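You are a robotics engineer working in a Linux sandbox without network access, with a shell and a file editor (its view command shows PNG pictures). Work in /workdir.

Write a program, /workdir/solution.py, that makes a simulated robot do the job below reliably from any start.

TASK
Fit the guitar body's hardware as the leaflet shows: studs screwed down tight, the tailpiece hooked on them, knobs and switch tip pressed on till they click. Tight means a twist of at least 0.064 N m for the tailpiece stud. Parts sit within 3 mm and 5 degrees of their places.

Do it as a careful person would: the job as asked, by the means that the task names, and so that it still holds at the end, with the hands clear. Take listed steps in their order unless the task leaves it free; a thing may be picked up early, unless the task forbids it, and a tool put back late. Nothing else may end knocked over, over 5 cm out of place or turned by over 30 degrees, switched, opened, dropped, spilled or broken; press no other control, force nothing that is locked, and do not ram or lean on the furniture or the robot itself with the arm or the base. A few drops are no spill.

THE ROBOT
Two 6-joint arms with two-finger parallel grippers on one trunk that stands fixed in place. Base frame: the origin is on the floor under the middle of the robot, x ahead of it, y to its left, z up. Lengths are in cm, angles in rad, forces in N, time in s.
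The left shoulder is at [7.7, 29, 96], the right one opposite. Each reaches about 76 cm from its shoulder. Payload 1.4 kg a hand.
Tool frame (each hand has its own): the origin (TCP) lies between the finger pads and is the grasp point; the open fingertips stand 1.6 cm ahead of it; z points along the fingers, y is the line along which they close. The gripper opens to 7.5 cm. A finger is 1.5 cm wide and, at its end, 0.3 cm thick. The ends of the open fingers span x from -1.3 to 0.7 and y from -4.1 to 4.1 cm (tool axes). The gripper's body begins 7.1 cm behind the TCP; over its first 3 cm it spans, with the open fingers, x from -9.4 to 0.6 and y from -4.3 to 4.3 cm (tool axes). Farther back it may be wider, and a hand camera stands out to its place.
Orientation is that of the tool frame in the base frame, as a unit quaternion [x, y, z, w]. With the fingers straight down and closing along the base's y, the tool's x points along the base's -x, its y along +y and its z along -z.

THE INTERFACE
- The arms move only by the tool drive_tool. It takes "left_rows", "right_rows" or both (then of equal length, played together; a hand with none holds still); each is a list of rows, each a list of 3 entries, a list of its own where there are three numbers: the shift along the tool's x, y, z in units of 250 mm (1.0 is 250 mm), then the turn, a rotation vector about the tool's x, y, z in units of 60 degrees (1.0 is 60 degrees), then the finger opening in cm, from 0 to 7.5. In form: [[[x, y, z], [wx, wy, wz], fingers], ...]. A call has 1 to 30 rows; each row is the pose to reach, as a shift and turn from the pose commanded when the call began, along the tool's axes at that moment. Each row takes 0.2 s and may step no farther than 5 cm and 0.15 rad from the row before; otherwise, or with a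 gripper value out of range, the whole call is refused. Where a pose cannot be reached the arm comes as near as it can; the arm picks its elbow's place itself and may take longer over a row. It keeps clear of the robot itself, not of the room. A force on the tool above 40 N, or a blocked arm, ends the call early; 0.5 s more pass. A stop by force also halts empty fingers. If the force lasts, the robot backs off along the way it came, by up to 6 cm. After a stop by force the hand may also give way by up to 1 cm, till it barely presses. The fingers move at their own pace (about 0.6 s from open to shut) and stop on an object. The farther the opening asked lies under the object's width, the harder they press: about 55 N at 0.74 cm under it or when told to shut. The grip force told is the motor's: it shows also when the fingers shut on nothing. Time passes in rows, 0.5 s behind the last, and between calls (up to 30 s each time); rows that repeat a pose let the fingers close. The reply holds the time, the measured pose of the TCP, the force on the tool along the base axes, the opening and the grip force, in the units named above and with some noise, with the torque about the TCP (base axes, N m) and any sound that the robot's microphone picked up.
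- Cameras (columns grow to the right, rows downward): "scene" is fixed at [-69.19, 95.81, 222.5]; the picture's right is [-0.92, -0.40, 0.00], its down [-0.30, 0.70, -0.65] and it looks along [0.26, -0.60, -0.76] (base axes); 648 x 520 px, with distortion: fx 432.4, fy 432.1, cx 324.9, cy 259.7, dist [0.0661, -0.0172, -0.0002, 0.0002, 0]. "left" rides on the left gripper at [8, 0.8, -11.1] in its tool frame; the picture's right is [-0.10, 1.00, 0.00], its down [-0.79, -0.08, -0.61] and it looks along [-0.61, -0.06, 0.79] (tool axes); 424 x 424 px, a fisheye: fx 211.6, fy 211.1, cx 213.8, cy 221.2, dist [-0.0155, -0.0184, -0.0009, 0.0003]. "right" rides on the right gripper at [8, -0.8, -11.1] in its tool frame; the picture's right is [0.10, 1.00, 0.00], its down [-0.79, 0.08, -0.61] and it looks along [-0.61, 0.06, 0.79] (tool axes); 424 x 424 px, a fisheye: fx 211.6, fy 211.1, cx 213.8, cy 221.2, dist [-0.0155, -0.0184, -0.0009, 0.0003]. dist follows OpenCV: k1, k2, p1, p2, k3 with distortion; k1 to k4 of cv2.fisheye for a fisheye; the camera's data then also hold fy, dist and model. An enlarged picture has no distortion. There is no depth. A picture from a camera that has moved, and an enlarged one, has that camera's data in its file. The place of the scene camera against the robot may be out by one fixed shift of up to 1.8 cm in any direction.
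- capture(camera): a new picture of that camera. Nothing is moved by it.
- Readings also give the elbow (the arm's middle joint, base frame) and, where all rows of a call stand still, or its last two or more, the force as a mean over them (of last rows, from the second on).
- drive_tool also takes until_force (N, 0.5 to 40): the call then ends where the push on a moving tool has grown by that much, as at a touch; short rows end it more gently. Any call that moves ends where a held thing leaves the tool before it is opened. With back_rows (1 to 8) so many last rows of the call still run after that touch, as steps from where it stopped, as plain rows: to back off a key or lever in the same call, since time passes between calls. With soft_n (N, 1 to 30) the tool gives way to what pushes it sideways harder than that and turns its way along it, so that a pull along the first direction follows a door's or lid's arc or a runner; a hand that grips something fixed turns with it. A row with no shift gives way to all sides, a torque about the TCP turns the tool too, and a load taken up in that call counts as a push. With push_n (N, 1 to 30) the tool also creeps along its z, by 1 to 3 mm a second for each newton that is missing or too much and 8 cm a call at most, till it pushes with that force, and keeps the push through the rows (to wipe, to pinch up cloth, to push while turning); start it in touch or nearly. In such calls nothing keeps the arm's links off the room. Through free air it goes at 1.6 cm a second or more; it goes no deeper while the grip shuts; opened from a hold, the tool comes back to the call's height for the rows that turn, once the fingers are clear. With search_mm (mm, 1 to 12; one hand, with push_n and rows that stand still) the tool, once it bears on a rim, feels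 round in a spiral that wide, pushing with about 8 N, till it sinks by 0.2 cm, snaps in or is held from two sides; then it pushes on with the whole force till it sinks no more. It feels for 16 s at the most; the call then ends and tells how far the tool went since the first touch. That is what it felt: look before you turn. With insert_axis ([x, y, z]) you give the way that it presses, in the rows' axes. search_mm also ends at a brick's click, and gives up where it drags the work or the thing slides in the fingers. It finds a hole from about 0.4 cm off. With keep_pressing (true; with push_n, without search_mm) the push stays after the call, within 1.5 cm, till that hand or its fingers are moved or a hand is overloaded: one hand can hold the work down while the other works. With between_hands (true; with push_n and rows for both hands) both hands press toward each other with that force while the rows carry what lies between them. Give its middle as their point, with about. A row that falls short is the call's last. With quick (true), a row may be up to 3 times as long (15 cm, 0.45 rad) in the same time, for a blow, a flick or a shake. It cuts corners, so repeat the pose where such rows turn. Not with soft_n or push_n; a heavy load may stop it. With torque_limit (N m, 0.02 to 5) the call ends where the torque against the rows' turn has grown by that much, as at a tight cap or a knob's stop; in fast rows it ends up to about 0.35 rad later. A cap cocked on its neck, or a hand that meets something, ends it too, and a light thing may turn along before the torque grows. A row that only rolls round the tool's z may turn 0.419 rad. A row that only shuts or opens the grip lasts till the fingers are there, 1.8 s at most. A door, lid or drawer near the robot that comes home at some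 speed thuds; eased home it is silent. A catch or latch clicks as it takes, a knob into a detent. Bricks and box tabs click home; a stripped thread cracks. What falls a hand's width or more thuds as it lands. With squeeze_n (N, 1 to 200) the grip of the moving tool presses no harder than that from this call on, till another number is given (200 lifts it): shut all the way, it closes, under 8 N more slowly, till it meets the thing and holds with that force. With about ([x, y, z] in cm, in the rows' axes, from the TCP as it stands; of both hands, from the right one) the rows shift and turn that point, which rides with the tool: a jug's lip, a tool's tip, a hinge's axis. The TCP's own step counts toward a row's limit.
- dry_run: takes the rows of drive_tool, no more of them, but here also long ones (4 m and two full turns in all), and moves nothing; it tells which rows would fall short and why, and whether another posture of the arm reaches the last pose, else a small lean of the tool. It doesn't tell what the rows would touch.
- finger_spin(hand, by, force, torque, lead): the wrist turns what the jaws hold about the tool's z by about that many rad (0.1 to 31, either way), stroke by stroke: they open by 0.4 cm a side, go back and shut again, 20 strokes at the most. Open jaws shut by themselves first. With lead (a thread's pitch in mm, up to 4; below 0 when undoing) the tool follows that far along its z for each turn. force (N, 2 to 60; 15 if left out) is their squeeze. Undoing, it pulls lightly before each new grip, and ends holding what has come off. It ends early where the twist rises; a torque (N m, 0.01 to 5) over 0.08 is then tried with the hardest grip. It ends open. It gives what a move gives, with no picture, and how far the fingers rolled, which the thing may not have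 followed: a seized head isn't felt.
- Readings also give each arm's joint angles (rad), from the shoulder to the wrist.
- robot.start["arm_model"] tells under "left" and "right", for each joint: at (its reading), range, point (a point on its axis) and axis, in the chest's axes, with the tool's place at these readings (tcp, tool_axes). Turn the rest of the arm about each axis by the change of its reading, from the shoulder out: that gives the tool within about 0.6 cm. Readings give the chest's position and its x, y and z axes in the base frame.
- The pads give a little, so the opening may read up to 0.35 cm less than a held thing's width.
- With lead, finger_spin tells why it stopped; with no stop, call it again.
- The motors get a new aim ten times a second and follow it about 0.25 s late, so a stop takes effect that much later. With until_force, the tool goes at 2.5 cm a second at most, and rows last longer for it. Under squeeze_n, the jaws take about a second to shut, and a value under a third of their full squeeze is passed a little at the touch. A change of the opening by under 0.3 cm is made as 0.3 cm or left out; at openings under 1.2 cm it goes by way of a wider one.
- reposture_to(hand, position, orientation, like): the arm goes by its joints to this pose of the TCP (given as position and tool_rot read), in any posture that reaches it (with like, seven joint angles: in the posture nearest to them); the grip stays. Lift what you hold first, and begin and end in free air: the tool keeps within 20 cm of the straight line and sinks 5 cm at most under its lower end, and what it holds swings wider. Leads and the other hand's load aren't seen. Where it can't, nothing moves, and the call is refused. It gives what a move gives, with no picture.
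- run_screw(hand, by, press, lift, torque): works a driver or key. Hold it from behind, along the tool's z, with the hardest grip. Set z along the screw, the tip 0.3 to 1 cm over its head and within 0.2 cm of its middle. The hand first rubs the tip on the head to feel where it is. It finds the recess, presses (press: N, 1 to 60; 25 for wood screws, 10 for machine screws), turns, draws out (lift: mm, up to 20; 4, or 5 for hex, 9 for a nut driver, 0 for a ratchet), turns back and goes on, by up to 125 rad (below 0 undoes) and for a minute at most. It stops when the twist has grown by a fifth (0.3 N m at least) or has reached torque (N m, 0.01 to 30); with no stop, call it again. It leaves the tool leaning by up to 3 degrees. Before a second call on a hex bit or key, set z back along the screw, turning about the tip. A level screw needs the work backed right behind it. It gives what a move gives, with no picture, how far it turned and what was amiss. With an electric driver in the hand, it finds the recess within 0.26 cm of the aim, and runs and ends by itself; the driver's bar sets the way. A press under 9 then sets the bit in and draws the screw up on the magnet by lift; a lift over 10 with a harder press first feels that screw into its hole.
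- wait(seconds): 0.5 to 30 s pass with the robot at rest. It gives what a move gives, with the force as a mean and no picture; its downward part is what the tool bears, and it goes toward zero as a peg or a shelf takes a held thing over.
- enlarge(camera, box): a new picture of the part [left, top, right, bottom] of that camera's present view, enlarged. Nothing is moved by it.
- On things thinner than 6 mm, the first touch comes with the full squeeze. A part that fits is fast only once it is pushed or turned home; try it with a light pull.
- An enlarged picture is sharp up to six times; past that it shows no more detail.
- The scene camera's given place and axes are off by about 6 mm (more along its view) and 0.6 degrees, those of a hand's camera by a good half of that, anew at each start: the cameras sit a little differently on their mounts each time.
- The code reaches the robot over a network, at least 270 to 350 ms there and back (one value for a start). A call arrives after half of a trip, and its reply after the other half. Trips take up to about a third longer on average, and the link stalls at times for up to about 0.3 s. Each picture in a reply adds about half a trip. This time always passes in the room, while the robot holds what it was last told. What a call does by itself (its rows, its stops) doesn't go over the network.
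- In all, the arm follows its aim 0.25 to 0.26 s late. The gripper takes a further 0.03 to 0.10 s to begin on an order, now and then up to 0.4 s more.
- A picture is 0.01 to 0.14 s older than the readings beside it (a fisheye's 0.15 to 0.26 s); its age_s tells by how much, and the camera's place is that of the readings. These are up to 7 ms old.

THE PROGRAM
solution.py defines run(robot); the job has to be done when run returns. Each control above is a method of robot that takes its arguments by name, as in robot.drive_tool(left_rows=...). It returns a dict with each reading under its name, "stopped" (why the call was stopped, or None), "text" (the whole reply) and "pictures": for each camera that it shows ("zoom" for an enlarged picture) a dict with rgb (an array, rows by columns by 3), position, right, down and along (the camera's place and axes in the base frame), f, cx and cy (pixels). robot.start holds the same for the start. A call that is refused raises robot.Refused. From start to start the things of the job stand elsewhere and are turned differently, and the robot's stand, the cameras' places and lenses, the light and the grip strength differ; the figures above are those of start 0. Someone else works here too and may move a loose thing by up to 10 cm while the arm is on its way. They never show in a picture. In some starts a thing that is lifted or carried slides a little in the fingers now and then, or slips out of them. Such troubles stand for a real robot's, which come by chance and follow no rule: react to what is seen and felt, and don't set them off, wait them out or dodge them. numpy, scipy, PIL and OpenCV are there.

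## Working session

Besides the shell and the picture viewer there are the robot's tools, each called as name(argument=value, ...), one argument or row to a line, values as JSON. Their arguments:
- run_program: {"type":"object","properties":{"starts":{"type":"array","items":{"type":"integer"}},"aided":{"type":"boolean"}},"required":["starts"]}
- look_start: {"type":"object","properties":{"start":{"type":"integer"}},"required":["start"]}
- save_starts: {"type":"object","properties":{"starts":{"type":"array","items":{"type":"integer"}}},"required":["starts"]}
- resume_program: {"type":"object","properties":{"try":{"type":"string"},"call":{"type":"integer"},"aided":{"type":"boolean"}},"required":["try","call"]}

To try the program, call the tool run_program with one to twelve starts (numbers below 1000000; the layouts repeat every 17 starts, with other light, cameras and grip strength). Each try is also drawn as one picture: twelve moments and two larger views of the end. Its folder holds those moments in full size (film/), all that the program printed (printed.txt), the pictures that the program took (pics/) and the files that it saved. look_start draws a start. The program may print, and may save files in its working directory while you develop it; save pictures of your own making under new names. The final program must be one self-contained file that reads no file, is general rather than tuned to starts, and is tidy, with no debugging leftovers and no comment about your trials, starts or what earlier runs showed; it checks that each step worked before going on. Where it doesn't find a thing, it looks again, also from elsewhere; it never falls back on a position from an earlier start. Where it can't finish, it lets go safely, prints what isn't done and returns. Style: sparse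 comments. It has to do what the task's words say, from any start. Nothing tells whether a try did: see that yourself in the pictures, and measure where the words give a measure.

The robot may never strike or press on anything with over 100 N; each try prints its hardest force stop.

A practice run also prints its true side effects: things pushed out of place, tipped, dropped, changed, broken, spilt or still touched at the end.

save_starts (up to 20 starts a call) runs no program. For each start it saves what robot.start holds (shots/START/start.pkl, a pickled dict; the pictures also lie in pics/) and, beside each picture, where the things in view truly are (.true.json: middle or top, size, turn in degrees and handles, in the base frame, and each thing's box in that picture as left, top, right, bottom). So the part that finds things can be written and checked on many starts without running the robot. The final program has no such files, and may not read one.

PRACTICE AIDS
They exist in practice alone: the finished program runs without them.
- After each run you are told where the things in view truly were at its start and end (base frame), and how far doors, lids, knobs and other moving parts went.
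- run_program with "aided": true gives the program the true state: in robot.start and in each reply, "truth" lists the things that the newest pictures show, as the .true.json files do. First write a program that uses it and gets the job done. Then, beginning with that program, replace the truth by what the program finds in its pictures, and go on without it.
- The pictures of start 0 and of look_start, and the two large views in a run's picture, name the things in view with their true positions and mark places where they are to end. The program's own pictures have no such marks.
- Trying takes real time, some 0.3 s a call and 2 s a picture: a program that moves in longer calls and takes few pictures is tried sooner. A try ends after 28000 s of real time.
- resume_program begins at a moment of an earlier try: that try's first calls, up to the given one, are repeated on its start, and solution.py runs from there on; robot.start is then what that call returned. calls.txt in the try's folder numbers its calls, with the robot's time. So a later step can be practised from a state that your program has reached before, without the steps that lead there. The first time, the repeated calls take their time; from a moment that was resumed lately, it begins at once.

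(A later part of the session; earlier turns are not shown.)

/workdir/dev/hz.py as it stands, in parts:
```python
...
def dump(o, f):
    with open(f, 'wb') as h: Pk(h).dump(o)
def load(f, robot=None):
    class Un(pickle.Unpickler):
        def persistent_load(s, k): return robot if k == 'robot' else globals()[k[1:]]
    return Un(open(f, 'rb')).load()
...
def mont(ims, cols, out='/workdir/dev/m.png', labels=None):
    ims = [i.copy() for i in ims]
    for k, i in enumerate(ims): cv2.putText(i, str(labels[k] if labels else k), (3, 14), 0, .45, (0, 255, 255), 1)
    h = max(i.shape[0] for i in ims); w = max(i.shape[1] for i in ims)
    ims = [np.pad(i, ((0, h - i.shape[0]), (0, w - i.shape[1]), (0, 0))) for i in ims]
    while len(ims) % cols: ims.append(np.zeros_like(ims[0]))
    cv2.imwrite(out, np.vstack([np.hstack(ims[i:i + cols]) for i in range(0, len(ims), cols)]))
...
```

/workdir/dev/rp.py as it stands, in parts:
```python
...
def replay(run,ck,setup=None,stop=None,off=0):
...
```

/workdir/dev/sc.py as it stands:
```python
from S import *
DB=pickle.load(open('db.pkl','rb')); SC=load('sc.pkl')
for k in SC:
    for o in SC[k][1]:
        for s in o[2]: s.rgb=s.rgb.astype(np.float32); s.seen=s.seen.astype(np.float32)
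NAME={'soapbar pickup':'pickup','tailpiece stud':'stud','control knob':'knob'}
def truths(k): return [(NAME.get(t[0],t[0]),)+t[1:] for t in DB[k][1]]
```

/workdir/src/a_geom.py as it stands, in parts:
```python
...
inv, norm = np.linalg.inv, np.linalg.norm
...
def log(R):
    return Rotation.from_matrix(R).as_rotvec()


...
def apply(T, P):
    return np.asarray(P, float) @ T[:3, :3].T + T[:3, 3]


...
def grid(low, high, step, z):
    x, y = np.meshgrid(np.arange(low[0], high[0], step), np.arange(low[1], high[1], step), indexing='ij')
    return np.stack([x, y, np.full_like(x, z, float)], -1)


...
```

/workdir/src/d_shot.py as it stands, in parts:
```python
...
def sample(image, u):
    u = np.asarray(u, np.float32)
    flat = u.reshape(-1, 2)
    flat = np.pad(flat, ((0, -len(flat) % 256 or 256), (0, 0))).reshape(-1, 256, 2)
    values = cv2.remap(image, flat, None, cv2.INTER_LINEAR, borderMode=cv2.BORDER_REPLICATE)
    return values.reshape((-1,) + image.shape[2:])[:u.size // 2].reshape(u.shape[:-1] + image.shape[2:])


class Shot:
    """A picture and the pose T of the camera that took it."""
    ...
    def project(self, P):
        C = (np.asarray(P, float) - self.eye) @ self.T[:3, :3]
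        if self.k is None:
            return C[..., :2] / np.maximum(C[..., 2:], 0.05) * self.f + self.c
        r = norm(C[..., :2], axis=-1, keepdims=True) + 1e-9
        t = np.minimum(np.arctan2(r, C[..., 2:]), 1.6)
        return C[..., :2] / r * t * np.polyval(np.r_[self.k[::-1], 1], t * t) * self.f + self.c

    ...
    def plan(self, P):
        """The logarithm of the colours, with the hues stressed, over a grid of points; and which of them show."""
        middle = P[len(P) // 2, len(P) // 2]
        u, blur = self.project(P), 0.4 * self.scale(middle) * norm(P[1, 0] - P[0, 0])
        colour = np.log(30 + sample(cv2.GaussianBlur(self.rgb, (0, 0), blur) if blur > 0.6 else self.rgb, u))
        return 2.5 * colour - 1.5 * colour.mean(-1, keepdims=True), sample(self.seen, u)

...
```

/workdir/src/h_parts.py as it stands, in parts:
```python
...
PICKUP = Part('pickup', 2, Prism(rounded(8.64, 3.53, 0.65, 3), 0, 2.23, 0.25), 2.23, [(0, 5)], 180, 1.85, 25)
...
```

View /workdir/dev/m.png

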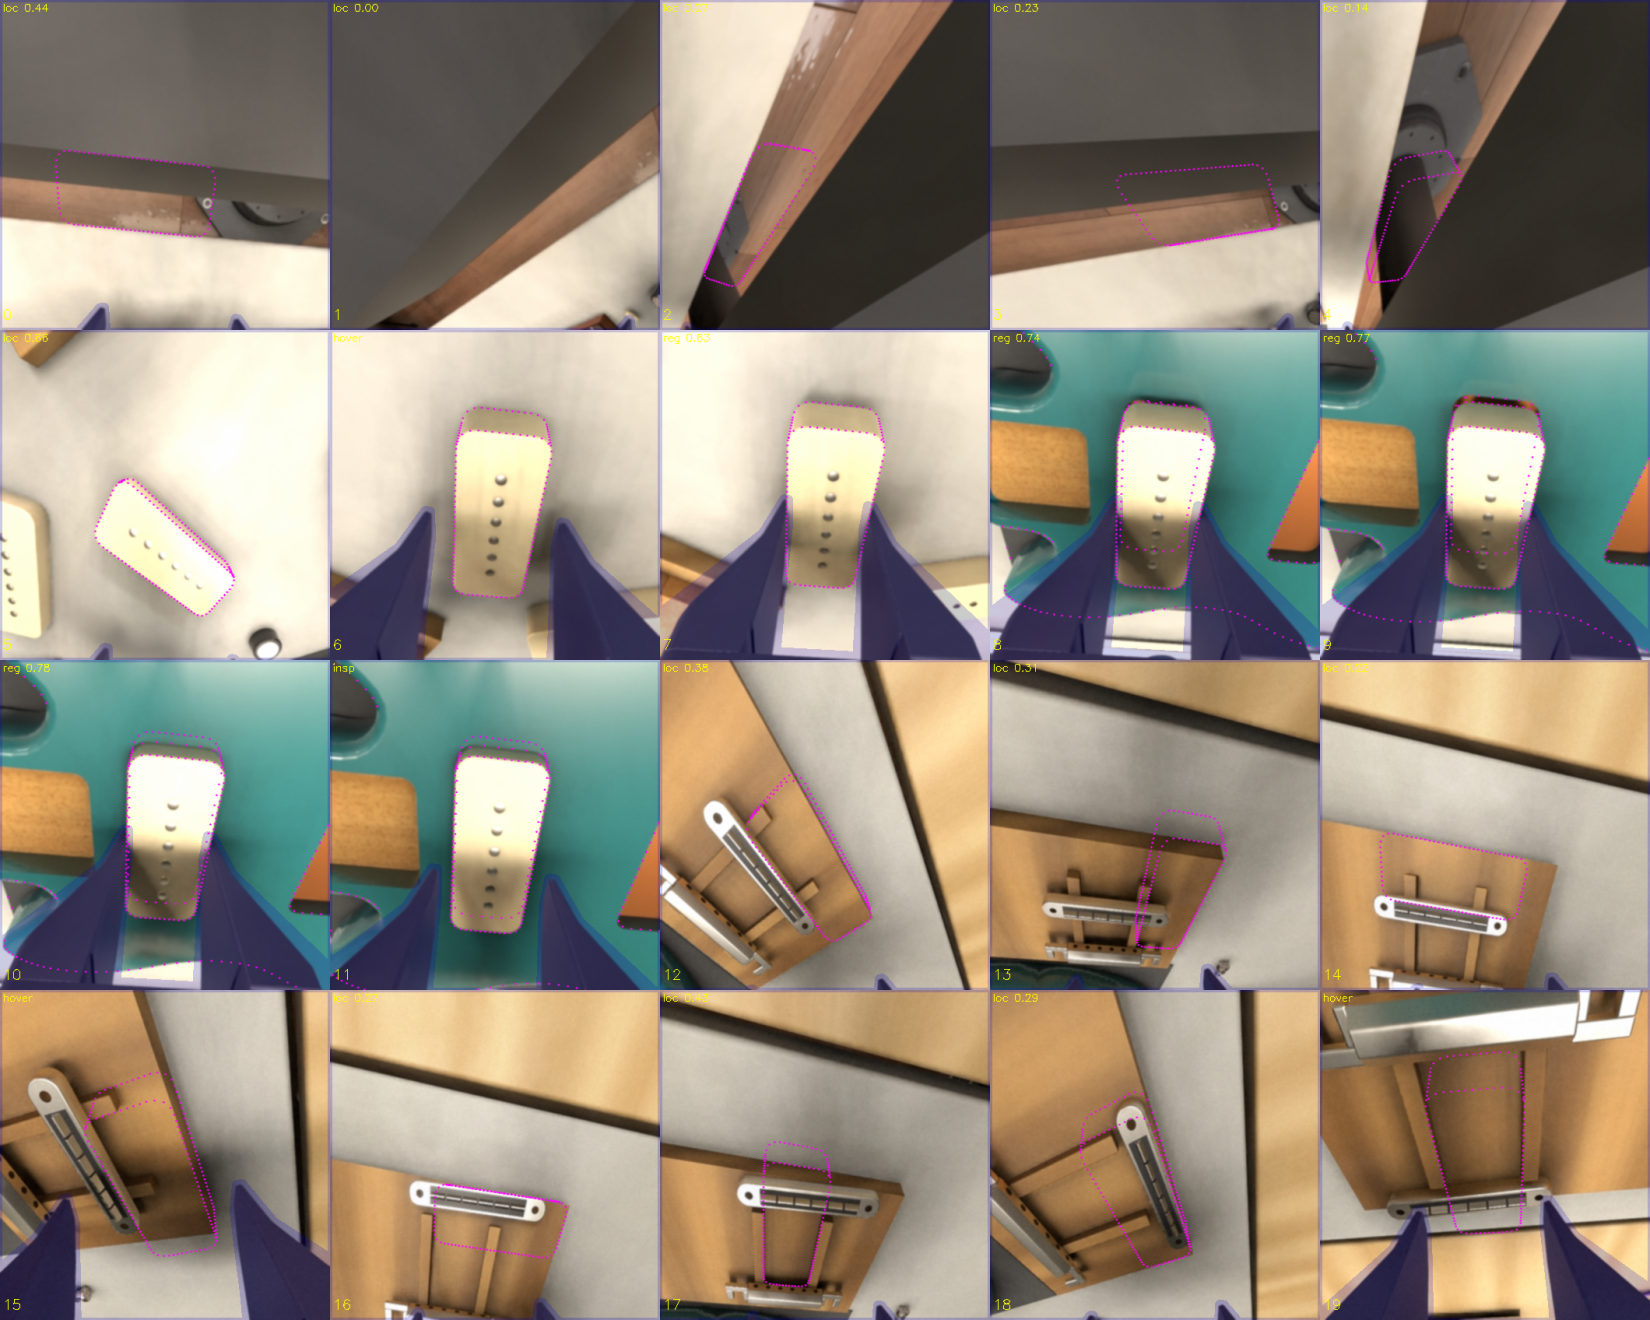

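```bash
cd /workdir/dev; cat rp.py hz.py | head -150; ls ../runs | tr '\n' ' '; ls ../runs/063_start73 | tr '\n' ' '; ls ../runs/063_start73/pics | head -8; du -sh ../runs
```

```text
# replay a run offline from a checkpoint: replay(run, ck, notes)
import sys,glob,os,numpy as np
def replay(run,ck,setup=None,stop=None,off=0):
    d=sorted(glob.glob('/workdir/runs/%s*'%run))[0]; G={'__name__':'sol'}
    exec(compile(open(d+'/solution.py').read(),'sol','exec'),G)
    st,L=G['load'](d+'/log.pkl')
    class End(BaseException): pass
    class R:
        start=st; n=0
        class Refused(Exception): pass
        def __getattr__(s,name):
            def call(**kw):
                if s.n>=len(L) or (stop and s.n+off>=stop): raise End
                n,k,r=L[s.n]; s.n+=1; assert n==name,(s.n,n,name); return r
            return call
    r=R(); G['checkpoint']=lambda *a:None
    if ck is None: b=G['boot'](r); k=0
    else: b=G['restore'](r,os.path.basename(d)+'/s%d'%ck); r.n=b.robot.n-off; k=ck
    if setup: setup(G,b)
    try: G['play'](b,k)
    except End: pass
    return G,b
# ---- dev harness
import pickle, io, time, os, sys, traceback
np.set_printoptions(precision=3, suppress=True, linewidth=170)
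LOG = []
class Tap:
    def __init__(s, robot, n=0):
        s.robot, s.start, s.Refused, s.n = robot, robot.start, robot.Refused, n
        s.truth = {}; s.t = 0
    def __getattr__(s, name):
        def call(**kw):
            r = getattr(s.robot, name)(**kw); s.n += 1; LOG.append((name, kw, r)); s.t = r.get('t', s.t); s.r = r
            if 'truth' in r: s.truth = r['truth']
            extra = [l for l in r['text'].split('\n') if l and not l.startswith(('stops so far', 'left_', 'right_', 'chest', 't:', 'left joints', 'right joints'))]
            if extra and name not in ('capture', 'enlarge'): print('   #%d' % s.n, ' | '.join(extra)[:300])
            return r
        return call
class Pk(pickle.Pickler):
    def persistent_id(s, o):
        if isinstance(o, Tap): return 'robot'
        if isinstance(o, type) and globals().get(o.__name__) is o and o.__module__ == Tap.__module__: return 'c' + o.__name__
        for k, v in SHARED.items():
            if o is v: return 'g' + k
SHARED = {k: v for k, v in globals().items() if isinstance(v, (Solid, Part))}
def dump(o, f):
    with open(f, 'wb') as h: Pk(h).dump(o)
def load(f, robot=None):
    class Un(pickle.Unpickler):
        def persistent_load(s, k): return robot if k == 'robot' else globals()[k[1:]]
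    return Un(open(f, 'rb')).load()
def checkpoint(b, name):
    dump((b.robot.n, b), name + '.ck'); print('checkpoint', name, 'call', b.robot.n, 't', b.robot.t)
def restore(robot, f):
    tap = Tap(robot); tap.n, b = load('/workdir/runs/' + f + '.ck', tap); b.body = Body(); return b
def draw(shot, items, sc=2, col=(255, 0, 255)):
    im = cv2.resize(shot.rgb[:, :, ::-1].astype(np.uint8), None, fx=sc, fy=sc, interpolation=cv2.INTER_CUBIC)
    m = cv2.resize(shot.seen, None, fx=sc, fy=sc) < .5; im[m] = im[m] * .8 + [40, 0, 0]
    for shape, T in items:
        P = apply(T, shape.edges(apply(inv(T), shot.eye))[:, 0])
        for u in shot.project(P):
            if np.abs(u).max() < 3000: cv2.circle(im, tuple(np.round(((u + .5) * sc - .5) * 16).astype(int)), 10, col, -1, cv2.LINE_AA, 4)
    return im
def mont(ims, cols, out='/workdir/dev/m.png', labels=None):
    ims = [i.copy() for i in ims]
    for k, i in enumerate(ims): cv2.putText(i, str(labels[k] if labels else k), (3, 14), 0, .45, (0, 255, 255), 1)
    h = max(i.shape[0] for i in ims); w = max(i.shape[1] for i in ims)
    ims = [np.pad(i, ((0, h - i.shape[0]), (0, w - i.shape[1]), (0, 0))) for i in ims]
    while len(ims) % cols: ims.append(np.zeros_like(ims[0]))
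    cv2.imwrite(out, np.vstack([np.hstack(ims[i:i + cols]) for i in range(0, len(ims), cols)]))
IMS = []
def show(label, shot, items=(), sc=1): IMS.append((label, draw(shot, items, sc)))
def deg(d): return np.r_[d[:3], np.degrees(d[3:])]
def guarded(f):
    def run(robot):
        out=sys.stdout; sys.stdout=open('log.txt','w',buffering=1)
        try: f(robot)
        except Exception: traceback.print_exc(file=sys.stdout)
        sys.stdout=out; L=open('log.txt').read().split('\n')
        print('\n'.join(l[:110] for l in L if l.startswith(('Trying','HOPE','undone','Trace')) or 'Error' in l or ('#' in l[:5] and 'heard: snap' not in l and 'left the' not in l))[-900:])
        for k in range(0, len(IMS), 20): mont([i[1] for i in IMS[k:k + 20]], 5 if len(IMS) > 12 else 4, 'show%d.png' % (k // 20), [i[0] for i in IMS[k:k + 20]])
        dump((robot.start, LOG), 'log.pkl'); dump(VIEWS, 'views.pkl')
    return run
def truth(b, name):
    return [t for t in b.robot.truth if t['name'].endswith(name) and 'centre' in t]

VIEWS = []
NOTES = {}
def note(kind, *a):
    if kind in NOTES: NOTES[kind](*a)
def _sight(arm, fit, shots):
    print('      sight %s %.2f n=%d' % (arm.side[0], fit.support, len(fit.hits)), np.round(deg(fit.x), 2))
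def _fingers(arm, fit, shots): print('      fingers %s %.2f' % (arm.side[0], fit.support), np.round(deg(fit.x), 2))
NOTES.update(sight=_sight, fingers=_fingers)
def body_at(tr):
    B = np.array([t['centre'] for t in tr if t['name'] == 'guitar body'][0]); B[2] = 78.4
    B[:2] = np.round((B[:2] - [4.5, 3]) / 5) * 5 + [4.5, 3]; B[1] += .05
    return B
002_start1 003_start1 004_start1 005_start1 006_start2 007_start2 008_start15 008_start2 009_start2 010_start1 010_start2 010_start3 010_start4 011_start1 012_start1 013_start1 014_start1 015_start1 016_start1 017_start1 018_start1 019_start1 020_start1 021_start1 022_start1 023_start1 024_start1 025_start1 026_start1 027_start1 028_start1 029_start1 030_start1 031_start1 032_start0 032_start11 033_start18 033_start19 033_start20 033_start21 033_start22 033_start23 033_start24 033_start25 034_start26 034_start27 034_start29 034_start30 034_start31 034_start32 034_start33 035_start35 035_start39 035_start41 035_start46 035_start47 035_start48 035_start50 036_start2 037_start2 038_start0 039_start1 040_start0 040_start1 040_start11 041_start28 042_start28 043_start28 044_start45 044_start52 045_start59 045_start64 046_start64 047_start65 048_start67 049_start63 049_start68 050_start63 051_start63 052_start63 053_start63 054_start63 055_start63 056_start63 057_start63 058_start63 059_start63 060_start63 061_start63 062_start77 063_start73 calls.txt film film.png log.pkl log.txt pics printed.txt s0.ck s1.ck show0.png show1.png solution.py views.pkl 000_left.json
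000_left.png
000_right.json
000_right.png
000_scene.json
000_scene.png
005_left.json
005_left.png
17G	../runs
```

```bash
cd /workdir; cat src/d_shot.py src/j_bench.py
```

```text
# ---------------------------------------------------------------- pictures

def sample(image, u):
    u = np.asarray(u, np.float32)
    flat = u.reshape(-1, 2)
    flat = np.pad(flat, ((0, -len(flat) % 256 or 256), (0, 0))).reshape(-1, 256, 2)
    values = cv2.remap(image, flat, None, cv2.INTER_LINEAR, borderMode=cv2.BORDER_REPLICATE)
    return values.reshape((-1,) + image.shape[2:])[:u.size // 2].reshape(u.shape[:-1] + image.shape[2:])


class Shot:
    """A picture and the pose T of the camera that took it."""

    def __init__(self, picture, T):
        self.T = T
        self.k = np.array(picture['dist']) if picture.get('model') == 'fisheye' else None
        self.f = np.array([picture['f'], picture.get('fy', picture['f'])])
        self.c = np.array([picture['cx'], picture['cy']]) - (0 if self.k is None else 0.5)
        self.rgb = cv2.GaussianBlur(picture['rgb'].astype(np.float32), (0, 0), 0.8)
        self.size = np.array(self.rgb.shape[1::-1])
        self.seen = np.zeros(self.rgb.shape[:2], np.float32)
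        self.seen[3:-3, 3:-3] = 1
        if self.k is not None:
            self.seen *= norm(self.pixels() - self.c, axis=-1) < 0.93 * self.f[0]

    @property
    def eye(self):
        return self.T[:3, 3]

    def pixels(self):
        return np.stack(np.meshgrid(np.arange(self.size[0]), np.arange(self.size[1])), -1)

    def project(self, P):
        C = (np.asarray(P, float) - self.eye) @ self.T[:3, :3]
        if self.k is None:
            return C[..., :2] / np.maximum(C[..., 2:], 0.05) * self.f + self.c
        r = norm(C[..., :2], axis=-1, keepdims=True) + 1e-9
        t = np.minimum(np.arctan2(r, C[..., 2:]), 1.6)
        return C[..., :2] / r * t * np.polyval(np.r_[self.k[::-1], 1], t * t) * self.f + self.c

    def ray(self, u):
        x = (np.asarray(u, float) - self.c) / self.f
        r = t = norm(x, axis=-1, keepdims=True) + 1e-9
        if self.k is None:
            t = np.arctan(r)
        else:
            for _ in range(6):
                t = np.minimum(r / np.polyval(np.r_[self.k[::-1], 1], t * t), 1.6)
        return np.concatenate([x / r * np.sin(t), np.cos(t)], -1) @ self.T[:3, :3].T

    def on_level(self, u, z):
        d = self.ray(u)
        return self.eye + d * (z - self.eye[2]) / np.minimum(d[..., 2:], -0.02)

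    def scale(self, P):
        """Pixels per cm at a point."""
        across = unit(np.cross(P - self.eye, self.T[:3, 1]))
        return norm(self.project(P + 0.01 * across) - self.project(P), axis=-1) * 100

    def shows(self, P):
        return sample(self.seen, self.project(P)) > 0.99

    def block(self, points, margin=2):
        """Marks the convex hull of some points as hidden."""
        points = np.asarray(points, float)
        if self.k is not None:
            step = np.linspace(0, 1, 5)[:, None, None, None]
            few = points[::1 + len(points) // 24]
            points = np.vstack([points, (few * step + few[:, None] * (1 - step)).reshape(-1, 3)])
        points = points[(points - self.eye) @ self.T[:3, 2] > 0.5]
        if len(points) > 2:
            hull = cv2.convexHull(np.round(np.clip(self.project(points), -9000, 9000)).astype(np.int32))
            cv2.fillConvexPoly(self.seen, hull, 0)
            cv2.polylines(self.seen, [hull], True, 0, 2 * int(margin) + 1)

    def plan(self, P):
        """The logarithm of the colours, with the hues stressed, over a grid of points; and which of them show."""
        middle = P[len(P) // 2, len(P) // 2]
        u, blur = self.project(P), 0.4 * self.scale(middle) * norm(P[1, 0] - P[0, 0])
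        colour = np.log(30 + sample(cv2.GaussianBlur(self.rgb, (0, 0), blur) if blur > 0.6 else self.rgb, u))
        return 2.5 * colour - 1.5 * colour.mean(-1, keepdims=True), sample(self.seen, u)

    def teal(self):
        r, g = self.rgb[..., 0], self.rgb[..., 1]
        return 250 * np.clip((g - r) / (g + r + 25), -0.02, 0.2)


def match(samples, shot, reach, channel=None):
    """Seeks an edge across each sample. With a channel, it must fall toward the outside."""
    P = samples[:, 0]
    u = shot.project(P)
    along = unit(shot.project(P + 0.01 * samples[:, 1]) - u)
    n = along[:, ::-1] * [1, -1]
    n *= np.where((n * (shot.project(P + 0.01 * samples[:, 2]) - u)).sum(1) < 0, -1, 1)[:, None]
    offset = np.arange(-np.ceil(reach) - 1.5, np.ceil(reach) + 1.6, 0.5)
    line = u[:, None] + n[:, None] * offset[:, None]
    image = shot.rgb if channel is None else channel
    profile = sum(sample(image, line + k * along[:, None]) for k in (-1.2, 0, 1.2)) / 3
    rise = profile[:, 2:] - profile[:, :-2]
    if channel is None:
        strength = 100 * norm(rise, axis=2) / (40 + profile[:, 1:-1].mean(2))
    else:
        strength = -rise
    a, b, c, offset = strength[:, :-2], strength[:, 1:-1], strength[:, 2:], offset[2:-2]
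    clear = sample(shot.seen, line[:, 2:-2]) > 0.99
    peak = (b >= a) & (b > c) & (b > 3.5) & clear
    score = peak * np.sqrt(np.clip(b, 0, 25)) * np.exp(-0.5 * (offset / (0.7 * reach)) ** 2)
    i, k = np.arange(len(u)), score.argmax(1)
    a, b, c = a[i, k], b[i, k], c[i, k]
    shift = offset[k] + np.clip(0.25 * (a - c) / np.minimum(a - 2 * b + c, -1e-6), -0.25, 0.25)
    return u + n * shift[:, None], n, (score[i, k] > 0) * np.minimum(b / 10, 1)


class Fit:
    """Moves a shape's pose T until its edges lie on those of the pictures.

    The prior is a covariance (or six deviations) of the shift and of the turn about the pivot.
    """

    def __init__(self, shape, T, shots, prior, reaches, pivot=None, channel=None, mean=None):
        pivot = T[:3, 3] if pivot is None else pivot
        prior = np.asarray(prior, float)
        stiff = inv(np.diag(prior ** 2) if prior.ndim == 1 else prior)
        channels = [channel(shot) if channel else None for shot in shots]
        mean = T if mean is None else mean
        x, self.T = np.r_[apply(T @ inv(mean), pivot) - pivot, gap(mean, T)[3:]], T
        for reach in reaches:
            found = []
            for shot, image in zip(shots, channels):
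                local = shape.edges(apply(inv(self.T), shot.eye))
                samples = carried(self.T, local)
                keep = shot.shows(samples[:, 0])
                if keep.sum() > 2:
                    px = np.clip(reach * np.median(shot.scale(samples[keep, 0])), 1.5, 45)
                    found.append((shot, local[keep, 0], max(px / 3, 0.6), *match(samples[keep], shot, px, image)))
            for _ in range(4):
                self.info, pull, self.hits = np.zeros((6, 6)), np.zeros(6), [np.zeros((0, 4))]
                for shot, local, sigma, u, n, weight in found:
                    P = apply(self.T, local)
                    here = shot.project(P)
                    r = ((here - u) * n).sum(1)
                    G = ((shot.project(P + 0.01 * np.eye(3)[:, None]) - here) * n).sum(2).T * 100
                    J = np.c_[G, np.cross(P - pivot - x[:3], G)]
                    w = weight / (1 + (r / (1.5 * sigma)) ** 2) ** 2
                    self.hits.append(np.c_[w, P])
                    self.info += J.T * w @ J / sigma ** 2
                    pull += J.T @ (w * r) / sigma ** 2
                x = x - np.linalg.solve(self.info + stiff, pull + stiff @ x)
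                self.T = moved(mean, x, pivot)
        self.x, self.hits = x, np.vstack(self.hits)
        self.support = self.hits[:, 0].sum() / max(len(self.hits), 12)

    def all_round(self, shot):
        """Like the support, but low unless edges were found on every side."""
        if len(self.hits) < 12:
            return 0
        u = shot.project(self.hits[:, 1:])
        u = np.linalg.svd(u - u.mean(0), full_matrices=False)[0]
        sector = np.round(np.arctan2(*u.T) * 4 / np.pi).astype(int) % 8
        shares = (np.bincount(sector, self.hits[:, 0], 8) + 0.2) / (np.bincount(sector, minlength=8) + 1)
        return np.exp(np.log(shares + 0.02).mean())


class Bench:
    """Both arms, what they know of the bench, and how they get about over it."""

    def __init__(self, robot):
        self.robot, self.body, self.things = robot, Body(), []
        self.ground = Relief.bare(self.body)
        self.left, self.right = self.arms = [Arm(robot, side, pose([-42, 0, -78.4])) for side in ('left', 'right')]
        self.busy, self.blind = self.left, 0

    def other(self, arm):
        return self.right if arm is self.left else self.left

    def relief(self, but=None):
        solids = [shape.points + np.r_[at, 0] for at, shape in self.body.fittings]
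        for thing in self.things:
            if thing is not but and not thing.arm:
                solids += [apply(thing.T, solid.points) for solid in getattr(thing.part.shape, 'solids', [thing.part.shape])]
        return self.ground.plus(solids)

    def strain(self, arm, poses, opening, relief, load=0):
        """How awkward each tool pose is for an arm: infinite where the arm can't safely take it."""
        H, points = poses.reshape(-1, 4, 4), Fingers(0).points()
        opening, sides = np.broadcast_to(opening, poses.shape[:-2]).ravel(), (Fingers(1).points() - points)[:, 1:2]
        cost, q, down = np.full(len(H), np.inf), np.zeros((len(H), 6)), H[:, 2, 2] < -0.5
        q[down] = arm.cal.postures(H[down])
        room = np.minimum(arm.chain.room(q[down]), arm.chain.room(arm.cal.postures(raised(H[down], 2.5))) + 0.02)
        cost[down] = 2 * pinch(room, 0.06, 0.3)
        back = norm(points - 1.7 * Z, axis=1)
        tips = back < 5.5
        for i in np.array_split(np.flatnonzero(cost < np.inf), 1 + len(H) // 4000):
            P, camera = placed(H[i], points) + sides * (opening[i, None] * H[i, :3, 1])[:, None], H[i] @ arm.mount
            cost[i] += 9 * pinch(arm.chain.apart(q[i], Fingers(4).points()[::3]), 1.3, 5)
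            if load:
                cost[i] += 5 * pinch(arm.chain.apart(arm.chain.bearing(q[i], load), Fingers(4).points()[::3]), 0, 3)
            cost[i] += 2 * pinch((relief.clearance(P[:, ~tips], 0.7) / back[~tips]).min(1, initial=1), 0.03, 0.12)
            for within, price in ((0.1, np.inf), (0.2, 1.5), (0.4, 1), (0.7, 0.5)):
                cost[i] += np.where(relief.clearance(P[:, tips], within).min(1, initial=1) < 0.02, price, 0)
            C = unit(placed(inv(camera), self.body.rim[::6]))
            seen = (C[..., 2] > 0.62) & (C[..., 1] < 0.55 * abs(C[..., 0]) - 0.1)
            cost[i] += 1.5 * pinch(seen.mean(1), 0, 0.3)
        return cost.reshape(poses.shape[:-2])

    def travel(self, arm, T, margin=1.5):
        """Moves by the joints, lifted as far as it takes to pass over everything."""
        if arm.adrift:
            arm.anchor()
        goal, points = arm.cal.posture(T), Fingers(arm.width).points()
        if arm.held:
            points = np.vstack([points, apply(arm.held.G, arm.held.part.shape.points)])
        relief = self.relief().cluttered(max(T[:3, 3], arm.tool[:3, 3], key=lambda p: p[0]))
        n = int(max(norm(T[:3, 3] - arm.tool[:3, 3]) / 3, abs(goal - arm.q).max() / 0.1)) + 2
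        path = np.linspace(arm.q, goal, n)
        poses = np.array([arm.cal.predict(q, 0)[0] for q in path])
        lift = np.clip(margin - relief.clearance(placed(poses, points), 1.2).min(1), 0, 10)
        lift = np.maximum(lift, np.maximum(np.r_[lift[1:], 0], np.r_[0, lift[:-1]]))
        lift = np.minimum(np.maximum.accumulate(lift), np.maximum.accumulate(lift[::-1])[::-1])
        up, down = np.arange(0, lift[0] - 0.3, 2.5), np.arange(0, lift[-1] - 0.3, 2.5)[::-1]
        i = np.r_[np.zeros(len(up), int), np.arange(n), np.full(len(down), n - 1)]
        shift = np.outer(np.r_[up, lift, down], Z)
        for _ in range(4):
            way = path[i] + arm.cal.postures(pose(shift) @ poses[i]) - arm.cal.postures(poses[i])
            way = np.clip(way, arm.chain.range[:, 0] + [0.03, 0.03, 0.35, 0.03, 0.03, 0.03], arm.chain.range[:, 1] - 0.03)
            shift[:, 0] += np.maximum(3.3 - arm.chain.apart(way, points), 0)
        arm.follow(np.vstack([way[1:-1], goal]))

    def park(self, arm):
        q = arm.chain.postures(pose([25, 50 if arm is self.left else -50, 98], DOWN))
        if abs(q - arm.q).max() > 0.1:
            self.travel(arm, arm.cal.predict(q, 0)[0], 4)

    def use(self, arm):
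        """Clears the way for an arm and, the first time, lets it find its bearings."""
        self.busy = arm
        self.park(self.other(arm))
        if not arm.cal.sightings:
            self.calibrate(arm)

    def viewpoint(self, arm, point, distance, radius, avoid=()):
        """An easy pose that has the surroundings of a point in clear view, from another side than some eyes."""
        R = facing(*combinations(range(-180, 180, 15), range(-48, 31, 6), (-20, 0, 20)))
        relief, options = self.relief().cluttered(point), []
        around = apply(inv(arm.cal.stand), point + ring(radius, 0, 6)[:, 0])
        for price, back, off, aside in ((0, 1, 10, 0), (1, 1, 0, 25), (1, 1, 0, -25), (1.5, 1.35, 10, 0), (2, 1.35, 0, 25),
                                        (2, 1.35, 0, -25), (3.5, 1.8, 10, 0)):
            if all(cost > price + 3 for cost, _ in options):
                rays = R @ turn(Y, -off) @ turn(X, aside) @ Z
                eyes = point - back * distance * rays
                H = pose(eyes - R @ arm.mount[:3, 3], R)
                cost = price + self.strain(arm, raised(H, -1), arm.width, relief) + 4 * (1 + rays[:, 2])
                cost += 0.5 * abs(R[:, 2, 1]) + 0.1 * norm(arm.cal.postures(H) - arm.q, axis=1)
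                cost += sum(4 * relief.hides(point + up * Z + 0 * rays, eyes) for up in (0.1, 0.5))
                sights = np.linspace(around, apply(inv(arm.cal.stand), eyes)[:, None], 16)[2:]
                cost += 15 * (arm.chain.off_robot(sights).min(0) < 0.8).mean(1)
                cost += sum(4 * pinch(angle(-rays, eye - point), 0, 35) for eye in avoid)
                options.append((cost.min(), H[cost.argmin()]))
        cost, H = min(options, key=lambda o: o[0])
        if cost == np.inf:
            raise Trouble('a spot is out of sight')
        return H

    def view(self, arm, *targets):
        """The whole view and close-ups of (point, span), with their poses put right by the body."""
        shots = [arm.picture()] + [arm.picture(point, span) for point, span in targets]
        self.sight(arm, shots)
        return shots

    def sight(self, arm, shots):
        """Corrects the arm's calibration, and the pictures' poses, by the body's edges in them."""
        tool, doubt = arm.tool, arm.cal.doubt(arm.q, arm.way)
        corners = np.vstack([lever(np.array([x, y, 0]) - tool[:3, 3])[:2] for x in (-9, 9) for y in (-12, 12)])
        reach = 2.5 * np.sqrt(np.diag(corners @ doubt @ corners.T).max())
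        masked, T = copy.deepcopy(shots), np.eye(4)
        for shot in masked:
            for thing in self.things:
                shot.block(thing.points)
        if reach > 0.9:
            T = Fit(Skyline(self.body), T, masked[:1], doubt, np.geomspace(min(reach, 4), 0.4, 5), tool[:3, 3], Shot.teal).T
        fit = Fit(self.body, T, masked, doubt, np.geomspace(np.clip(reach, 0.3, 0.7), 0.08, 4), tool[:3, 3], mean=np.eye(4))
        note('sight', arm, fit, masked)
        if fit.support < 0.35:
            self.blind += len(fit.hits) > 100
            return False
        arm.cal.learn(arm.q, arm.way, inv(fit.T) @ tool, fit.info)
        self.blind = 0
        for shot in shots:
            shot.T = arm.camera
        return True

    def find_body(self, arm):
        side = 1 if arm is self.left else -1
        for x, y in ((37, 9), (31, 4), (43, 18), (26, -2), (30, 20)):
            q = arm.chain.postures(pose([x, y * side, 96], facing(5 - 40 * side, -4)))
            arm.follow(np.linspace(arm.q, q, 2 + int(abs(q - arm.q).max() / 0.08))[1:])
            shot = arm.picture()
            share, T = body_in(shot, self.body)
            if share > 0.3:
                arm.cal.restart(inv(T) @ arm.cal.base)
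                if not self.other(arm).cal.sightings:
                    self.other(arm).cal.restart(arm.cal.base)
                shot.T = arm.camera
                if self.sight(arm, [shot]):
                    return
        raise Trouble('the body is not in sight')

    def find_fingers(self, arm):
        """Finds where the camera truly sits on the hand."""
        tool = arm.tool
        shots = [arm.picture(apply(tool, [0, side * 3.9, 0.3]), 4.2, fingers=False) for side in (-1, 1)]
        fit = Fit(Fingers(arm.width), tool, shots, [0.5, 0.3, 0.6] + [0.005] * 3, np.geomspace(0.7, 0.03, 8),
                  arm.camera[:3, 3], lambda shot: -100 * np.log(shot.rgb[..., 1] + 10))
        note('fingers', arm, fit, shots)
        if fit.support > 0.5:
            arm.mount = inv(fit.T) @ tool @ arm.mount
            arm.cal.sightings = [(q, way, T @ inv(tool) @ fit.T, W) for q, way, T, W in arm.cal.sightings]
            arm.cal.learn(*arm.cal.sightings[-1])
        return fit.support > 0.5

    def calibrate(self, arm):
        if not arm.held:
            arm.jaws(7.5)
        self.find_body(arm)
        side, found = 1 if arm is self.left else -1, bool(arm.held)
        for p, yaw, tilt in (([-4, 2, 9], -40, -12), ([-6, 6 * side, 5], -70, -20), ([-3, 5 * side, 6], 10, -35),
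                             ([-9, 4 * side, 5], -20, 10), ([-8, 8 * side, 6], 30, -25)):
            H = pose(p, facing(yaw * side, tilt))
            if arm.chain.room(arm.cal.postures(H)) > 0.1 and arm.chain.apart(arm.cal.postures(H), Fingers(7.5).points()) > 4:
                self.travel(arm, H, 3)
                self.view(arm)
                found = found or self.find_fingers(arm)

    def reorient(self, arm):
        """Finds the body anew after it has been shifted; what lies beside it has stayed behind."""
        self.travel(arm, raised(arm.tool, 5))
        q, before = arm.q, arm.tool
        for each in self.arms:
            each.cal.restart(each.cal.base)
        self.calibrate(arm)
        for thing in self.things:
            if not thing.arm and thing.centre[2] < -1:
                thing.T = arm.cal.predict(q, 0)[0] @ inv(before) @ thing.T
```

```bash
cd /workdir/dev; cat > gp.py <<'E'
import sys,pickle,io,contextlib,traceback
from rp import *
for run in sys.argv[1:]:
    D=[]
    def setup(G,b):
        for k in list(G['NOTES']): G['NOTES'][k]=lambda *a:None
        def keep(kind,shot,part,score,T):
            if part.name=='pickup' and score>.2: D.append((kind,dict(shot.__dict__),score,T))
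        G['NOTES']['lead']=lambda b,close,point,part,score,T: keep('lead',close,part,score,T)
        G['NOTES']['locate']=lambda b,th,close,score,T: keep('loc',close,th.part,score,T)
    try:
        with contextlib.redirect_stdout(io.StringIO()): replay(run,None,setup,stop=260)
    except Exception as e: print(run,'ERR',repr(e)[:100])
    pickle.dump(D,open('/tmp/gp_%s.pkl'%run,'wb')); print(run,len(D))
E
(timeout 560 python3 gp.py 063_start73 044_start52 045_start59 045_start64 047_start65 035_start35 035_start39 035_start41 040_start0 > /tmp/g1.txt 2>&1 &) ; timeout 560 python3 gp.py 062_start77 048_start67 049_start63 049_start68 044_start45 035_start46 035_start47 035_start48 035_start50 040_start11; sleep 5; cat /tmp/g1.txt
```

```text
062_start77 7
048_start67 10
049_start63 7
049_start68 6
044_start45 5
035_start46 ERR KeyError('boot')
035_start46 0
035_start47 ERR KeyError('boot')
035_start47 0
035_start48 ERR KeyError('boot')
035_start48 0
035_start50 ERR KeyError('boot')
035_start50 0
040_start11 ERR AssertionError((73, 'drive_tool', 'reposture_to'))
040_start11 4
063_start73 22
044_start52 13
045_start59 ERR AssertionError((104, 'capture', 'drive_tool'))
045_start59 2
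045_start64 ERR IndexError('list index out of range')
045_start64 0
047_start65 8
035_start35 ERR KeyError('boot')
035_start35 0
035_start39 ERR KeyError('boot')
035_start39 0
035_start41 ERR KeyError('boot')
035_start41 0
040_start0 ERR AssertionError((99, 'capture', 'drive_tool'))
040_start0 3
```

```bash
cd /workdir/dev; head -20 zm.py; cat > gq.py <<'E'
from zm import *
import glob
D=[]
for f in sorted(glob.glob('/tmp/gp_*.pkl')):
    for kind,d,score,T in pickle.load(open(f,'rb')):
        s=Shot.__new__(Shot); s.__dict__.update(d); D.append((f[8:11],kind,s,score,T))
if __name__=='__main__':
  ims=[];lab=[]
  for r,kind,s,score,T in D:
    P=apply(T,grid([-5,-2.3],[5,2.3],.05,2.23)); im=sample(s.rgb,s.project(P))*(.5+.5*sample(s.seen,s.project(P)))[...,None]
    ims.append(im[:,:,::-1].astype(np.uint8)); lab.append('%s %.2f'%(r,score))
  mont(ims,18,labels=lab)
E
python3 gq.py
```

```text
from sc import *
import glob
PARTS={p.name:p for p in (PICKUP,STUD,TAILPIECE,BRIDGE,KNOB,TIP,KNOB_BOARD,PARTS_BOARD)}
ZM=[]
for d in sorted(glob.glob('/workdir/runs/035_start*')):
    k=int(d.split('start')[1])%17
    for side,p,s,C in load(d+'/zoom.pkl'):
        for x in [s]+[c[3] for c in C]: x.rgb=x.rgb.astype(np.float32); x.seen=x.seen.astype(np.float32)
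        for n,sc,c,z in C:
            ray=unit(c-s.eye); dd,t=min(((norm(np.cross(t[1]-s.eye,ray)),t) for t in truths(k) if t[0] in PARTS and 'board' not in t[0]),key=lambda x:x[0])
            ZM.append((k,n,sc,c,s,z,t if dd<1.3 else None))
def boards(k):
    return [Thing(PARTS[t[0]],pose([t[1][0],t[1][1],TABLE],turn(Z,t[2]+90))) for t in truths(k) if 'board' in t[0] and t[0] in PARTS]
def fake(k,cls=None):
    b=(cls or Finder).__new__(cls or Finder); b.body=Body(); b.ground=GROUND; b.things=boards(k); return b
GROUND=Relief.bare(Body())
def look_of(shot,part,T):
    """mean colour inside and around"""
    hull=cv2.convexHull(np.round(shot.project(apply(T,part.shape.points))).astype(np.int32)); m=cv2.fillConvexPoly(np.zeros(shot.seen.shape,np.uint8),hull,1)
    n=int(.15*shot.scale(part.centre(T)))*2+1; inn=(cv2.erode(m,np.ones((n,n)))>0)&(shot.seen>.5); out=(cv2.dilate(m,np.ones((4*n,4*n)))>0)&~(cv2.dilate(m,np.ones((n,n)))>0)&(shot.seen>.5)
```

View /workdir/dev/m.png

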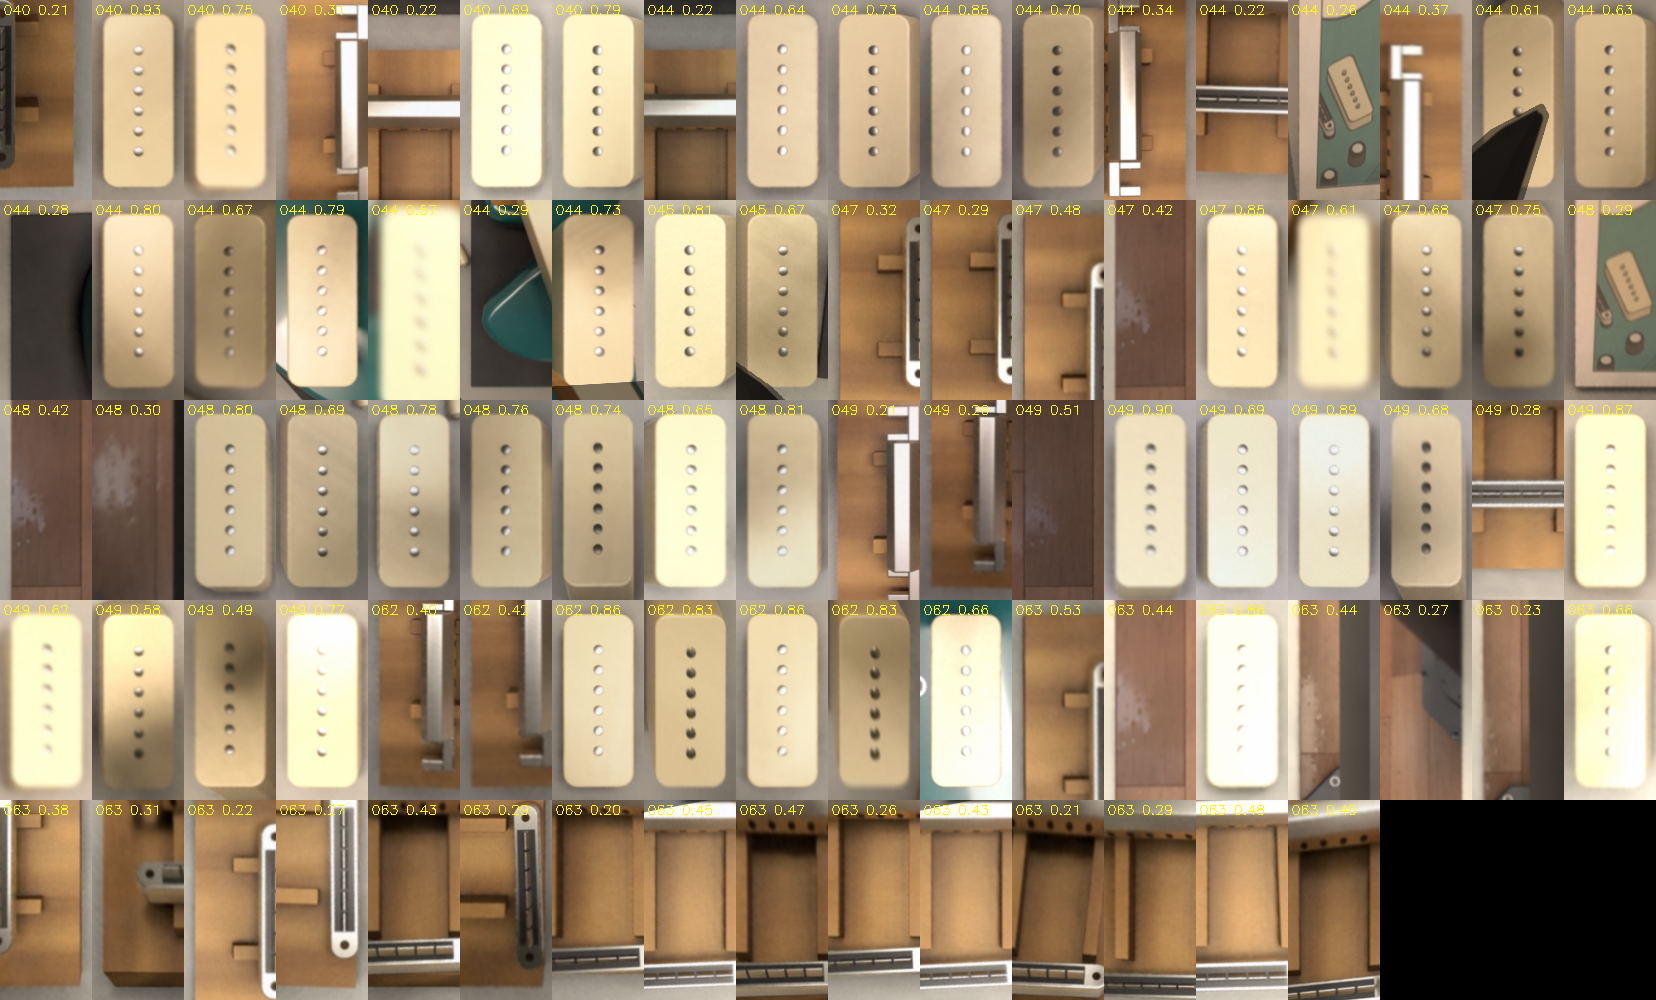

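```bash
cd /workdir/dev; cat > gr.py <<'E'
from gq import *
def poles(T,shot):
    P = apply(T, grid([-3.05, -1.25], [3.05, 1.3], 0.1, PICKUP.size[2]))
    colour, seen = shot.plan(P)
    rough = norm(colour[5:] - colour[:-5], axis=2) + 0.012
    rough = np.where(seen[5:] * seen[:-5] > 0.5, rough, 0.012).reshape(-1,5,5).mean(2).reshape(7,8,5).mean(1)
    return np.median(rough[:,2]/ np.maximum(rough[:,0],rough[:,4]))
if __name__=='__main__':
  for i,(r,kind,s,score,T) in enumerate(D): print('%s %.2f:%.1f'%(r,score,poles(T,s)),end='\n' if i%18==17 else ' | ')
E
python3 gr.py; grep -n "def grid" -A4 ../src/*.py
cat > /tmp/w.py <<'E'
import sys,pickle,io,contextlib
from rp import *
W=[]
def setup(G,b):
    for k in list(G['NOTES']): G['NOTES'][k]=lambda *a:None
    old=G['Finder'].leads
    def leads(s,shot,spot):
        W.append((dict(shot.__dict__),spot,[(t.part.name,t.T) for t in s.things])); return old(s,shot,spot)
    G['Finder'].leads=leads
for run in sys.argv[1:]:
    W=[]
    with contextlib.redirect_stdout(io.StringIO()): replay(run,None,setup,stop=100)
    pickle.dump(W,open('/tmp/w_%s.pkl'%run,'wb')); print(run,len(W))
E
(PYTHONPATH=. python3 /tmp/w.py 062 048 049_start68 044_start52 &) ; PYTHONPATH=. python3 /tmp/w.py 063 047 049_start63 044_start45; sleep 10
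```

```text
../src/a_geom.py:99:def grid(low, high, step, z):
../src/a_geom.py-100-    x, y = np.meshgrid(np.arange(low[0], high[0], step), np.arange(low[1], high[1], step), indexing='ij')
../src/a_geom.py-101-    return np.stack([x, y, np.full_like(x, z, float)], -1)
../src/a_geom.py-102-
../src/a_geom.py-103-Traceback (most recent call last):
  File "/workdir/dev/gr.py", line 9, in <module>
    for i,(r,kind,s,score,T) in enumerate(D): print('%s %.2f:%.1f'%(r,score,poles(T,s)),end='\n' if i%18==17 else ' | ')
                                                                            ~~~~~^^^^^
  File "/workdir/dev/gr.py", line 4, in poles
    colour, seen = shot.plan(P)
                   ~~~~~~~~~^^^
  File "sol", line 381, in plan
IndexError: index 30 is out of bounds for axis 1 with size 26
Traceback (most recent call last):
Traceback (most recent call last):
  File "/tmp/w.py", line 12, in <module>
    with contextlib.redirect_stdout(io.StringIO()): replay(run,None,setup,stop=100)
                                                    ~~~~~~^^^^^^^^^^^^^^^^^^^^^^^^^
  File "/workdir/dev/rp.py", line 5, in replay
    exec(compile(open(d+'/solution.py').read(),'sol','exec'),G)
    ~~~~^^^^^^^^^^^^^^^^^^^^^^^^^^^^^^^^^^^^^^^^^^^^^^^^^^^^^^^
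  File "sol", line 10, in <module>
ModuleNotFoundError: No module named 'cv2'
  File "/tmp/w.py", line 12, in <module>
    with contextlib.redirect_stdout(io.StringIO()): replay(run,None,setup,stop=100)
                                                    ~~~~~~^^^^^^^^^^^^^^^^^^^^^^^^^
  File "/workdir/dev/rp.py", line 5, in replay
    exec(compile(open(d+'/solution.py').read(),'sol','exec'),G)
    ~~~~^^^^^^^^^^^^^^^^^^^^^^^^^^^^^^^^^^^^^^^^^^^^^^^^^^^^^^^
  File "sol", line 10, in <module>
ModuleNotFoundError: No module named 'cv2'
```

```bash
cd /workdir/dev; cat > gr.py <<'E'
from gq import *
def poles(T,shot):
    P = apply(T, grid([-3.1, -1.2], [3.05, 1.25], 0.1, PICKUP.size[2]))
    u = shot.project(P)
    colour, seen = np.log(30 + sample(shot.rgb, u)), sample(shot.seen, u)
    rough = norm(colour[6:] - colour[1:-5], axis=2) * (seen[6:] * seen[1:-5] > 0.5)
    rough = rough.reshape(7, 8, 5, 5).mean((1, 3)) + 0.012
    return np.median(rough[:, 2] / np.maximum(rough[:, 0], rough[:, 4]))
if __name__=='__main__':
  for i,(r,kind,s,score,T) in enumerate(D): print('%s %.2f:%.1f'%(r,score,poles(T,s)),end='\n' if i%18==17 else ' | ')
E
python3 gr.py; cp /tmp/w.py gw.py
(python3 gw.py 062 048 049_start68 044_start52 &) ; python3 gw.py 063 047 049_start63 044_start45; sleep 10
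```

```text
040 0.21:0.7 | 040 0.93:10.7 | 040 0.75:14.5 | 040 0.31:1.0 | 040 0.22:1.0 | 040 0.69:12.1 | 040 0.79:16.9 | 044 0.22:1.0 | 044 0.64:12.9 | 044 0.73:16.0 | 044 0.85:7.7 | 044 0.70:10.9 | 044 0.34:1.0 | 044 0.22:0.9 | 044 0.26:0.8 | 044 0.37:0.8 | 044 0.61:9.1 | 044 0.63:12.1
044 0.28:0.6 | 044 0.80:4.0 | 044 0.67:7.5 | 044 0.79:4.7 | 044 0.57:2.6 | 044 0.29:0.3 | 044 0.73:4.9 | 045 0.81:19.5 | 045 0.67:6.4 | 047 0.32:0.5 | 047 0.29:0.7 | 047 0.48:0.8 | 047 0.42:0.7 | 047 0.85:11.5 | 047 0.61:4.8 | 047 0.68:4.6 | 047 0.75:6.4 | 048 0.29:0.8
048 0.42:0.7 | 048 0.30:0.7 | 048 0.80:18.4 | 048 0.69:8.7 | 048 0.78:3.7 | 048 0.76:10.9 | 048 0.74:16.6 | 048 0.65:11.6 | 048 0.81:3.8 | 049 0.21:1.6 | 049 0.26:0.8 | 049 0.51:0.6 | 049 0.90:19.9 | 049 0.69:7.7 | 049 0.89:5.4 | 049 0.68:9.7 | 049 0.28:0.9 | 049 0.87:10.3
049 0.62:9.3 | 049 0.58:2.8 | 049 0.49:4.0 | 049 0.77:4.7 | 062 0.40:0.6 | 062 0.42:1.1 | 062 0.86:10.4 | 062 0.83:33.8 | 062 0.86:9.2 | 062 0.83:10.8 | 062 0.66:5.1 | 063 0.53:0.9 | 063 0.44:0.6 | 063 0.86:6.3 | 063 0.44:0.9 | 063 0.27:0.7 | 063 0.23:1.0 | 063 0.66:5.8
063 0.38:0.6 | 063 0.31:0.5 | 063 0.22:0.6 | 063 0.27:0.7 | 063 0.43:0.9 | 063 0.29:0.8 | 063 0.20:0.9 | 063 0.45:1.0 | 063 0.47:1.0 | 063 0.26:1.0 | 063 0.43:1.0 | 063 0.21:0.8 | 063 0.29:0.8 | 063 0.48:0.9 | 063 0.40:0.9 | 063 9
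047 7
049_start63 14
044_start45 6
```

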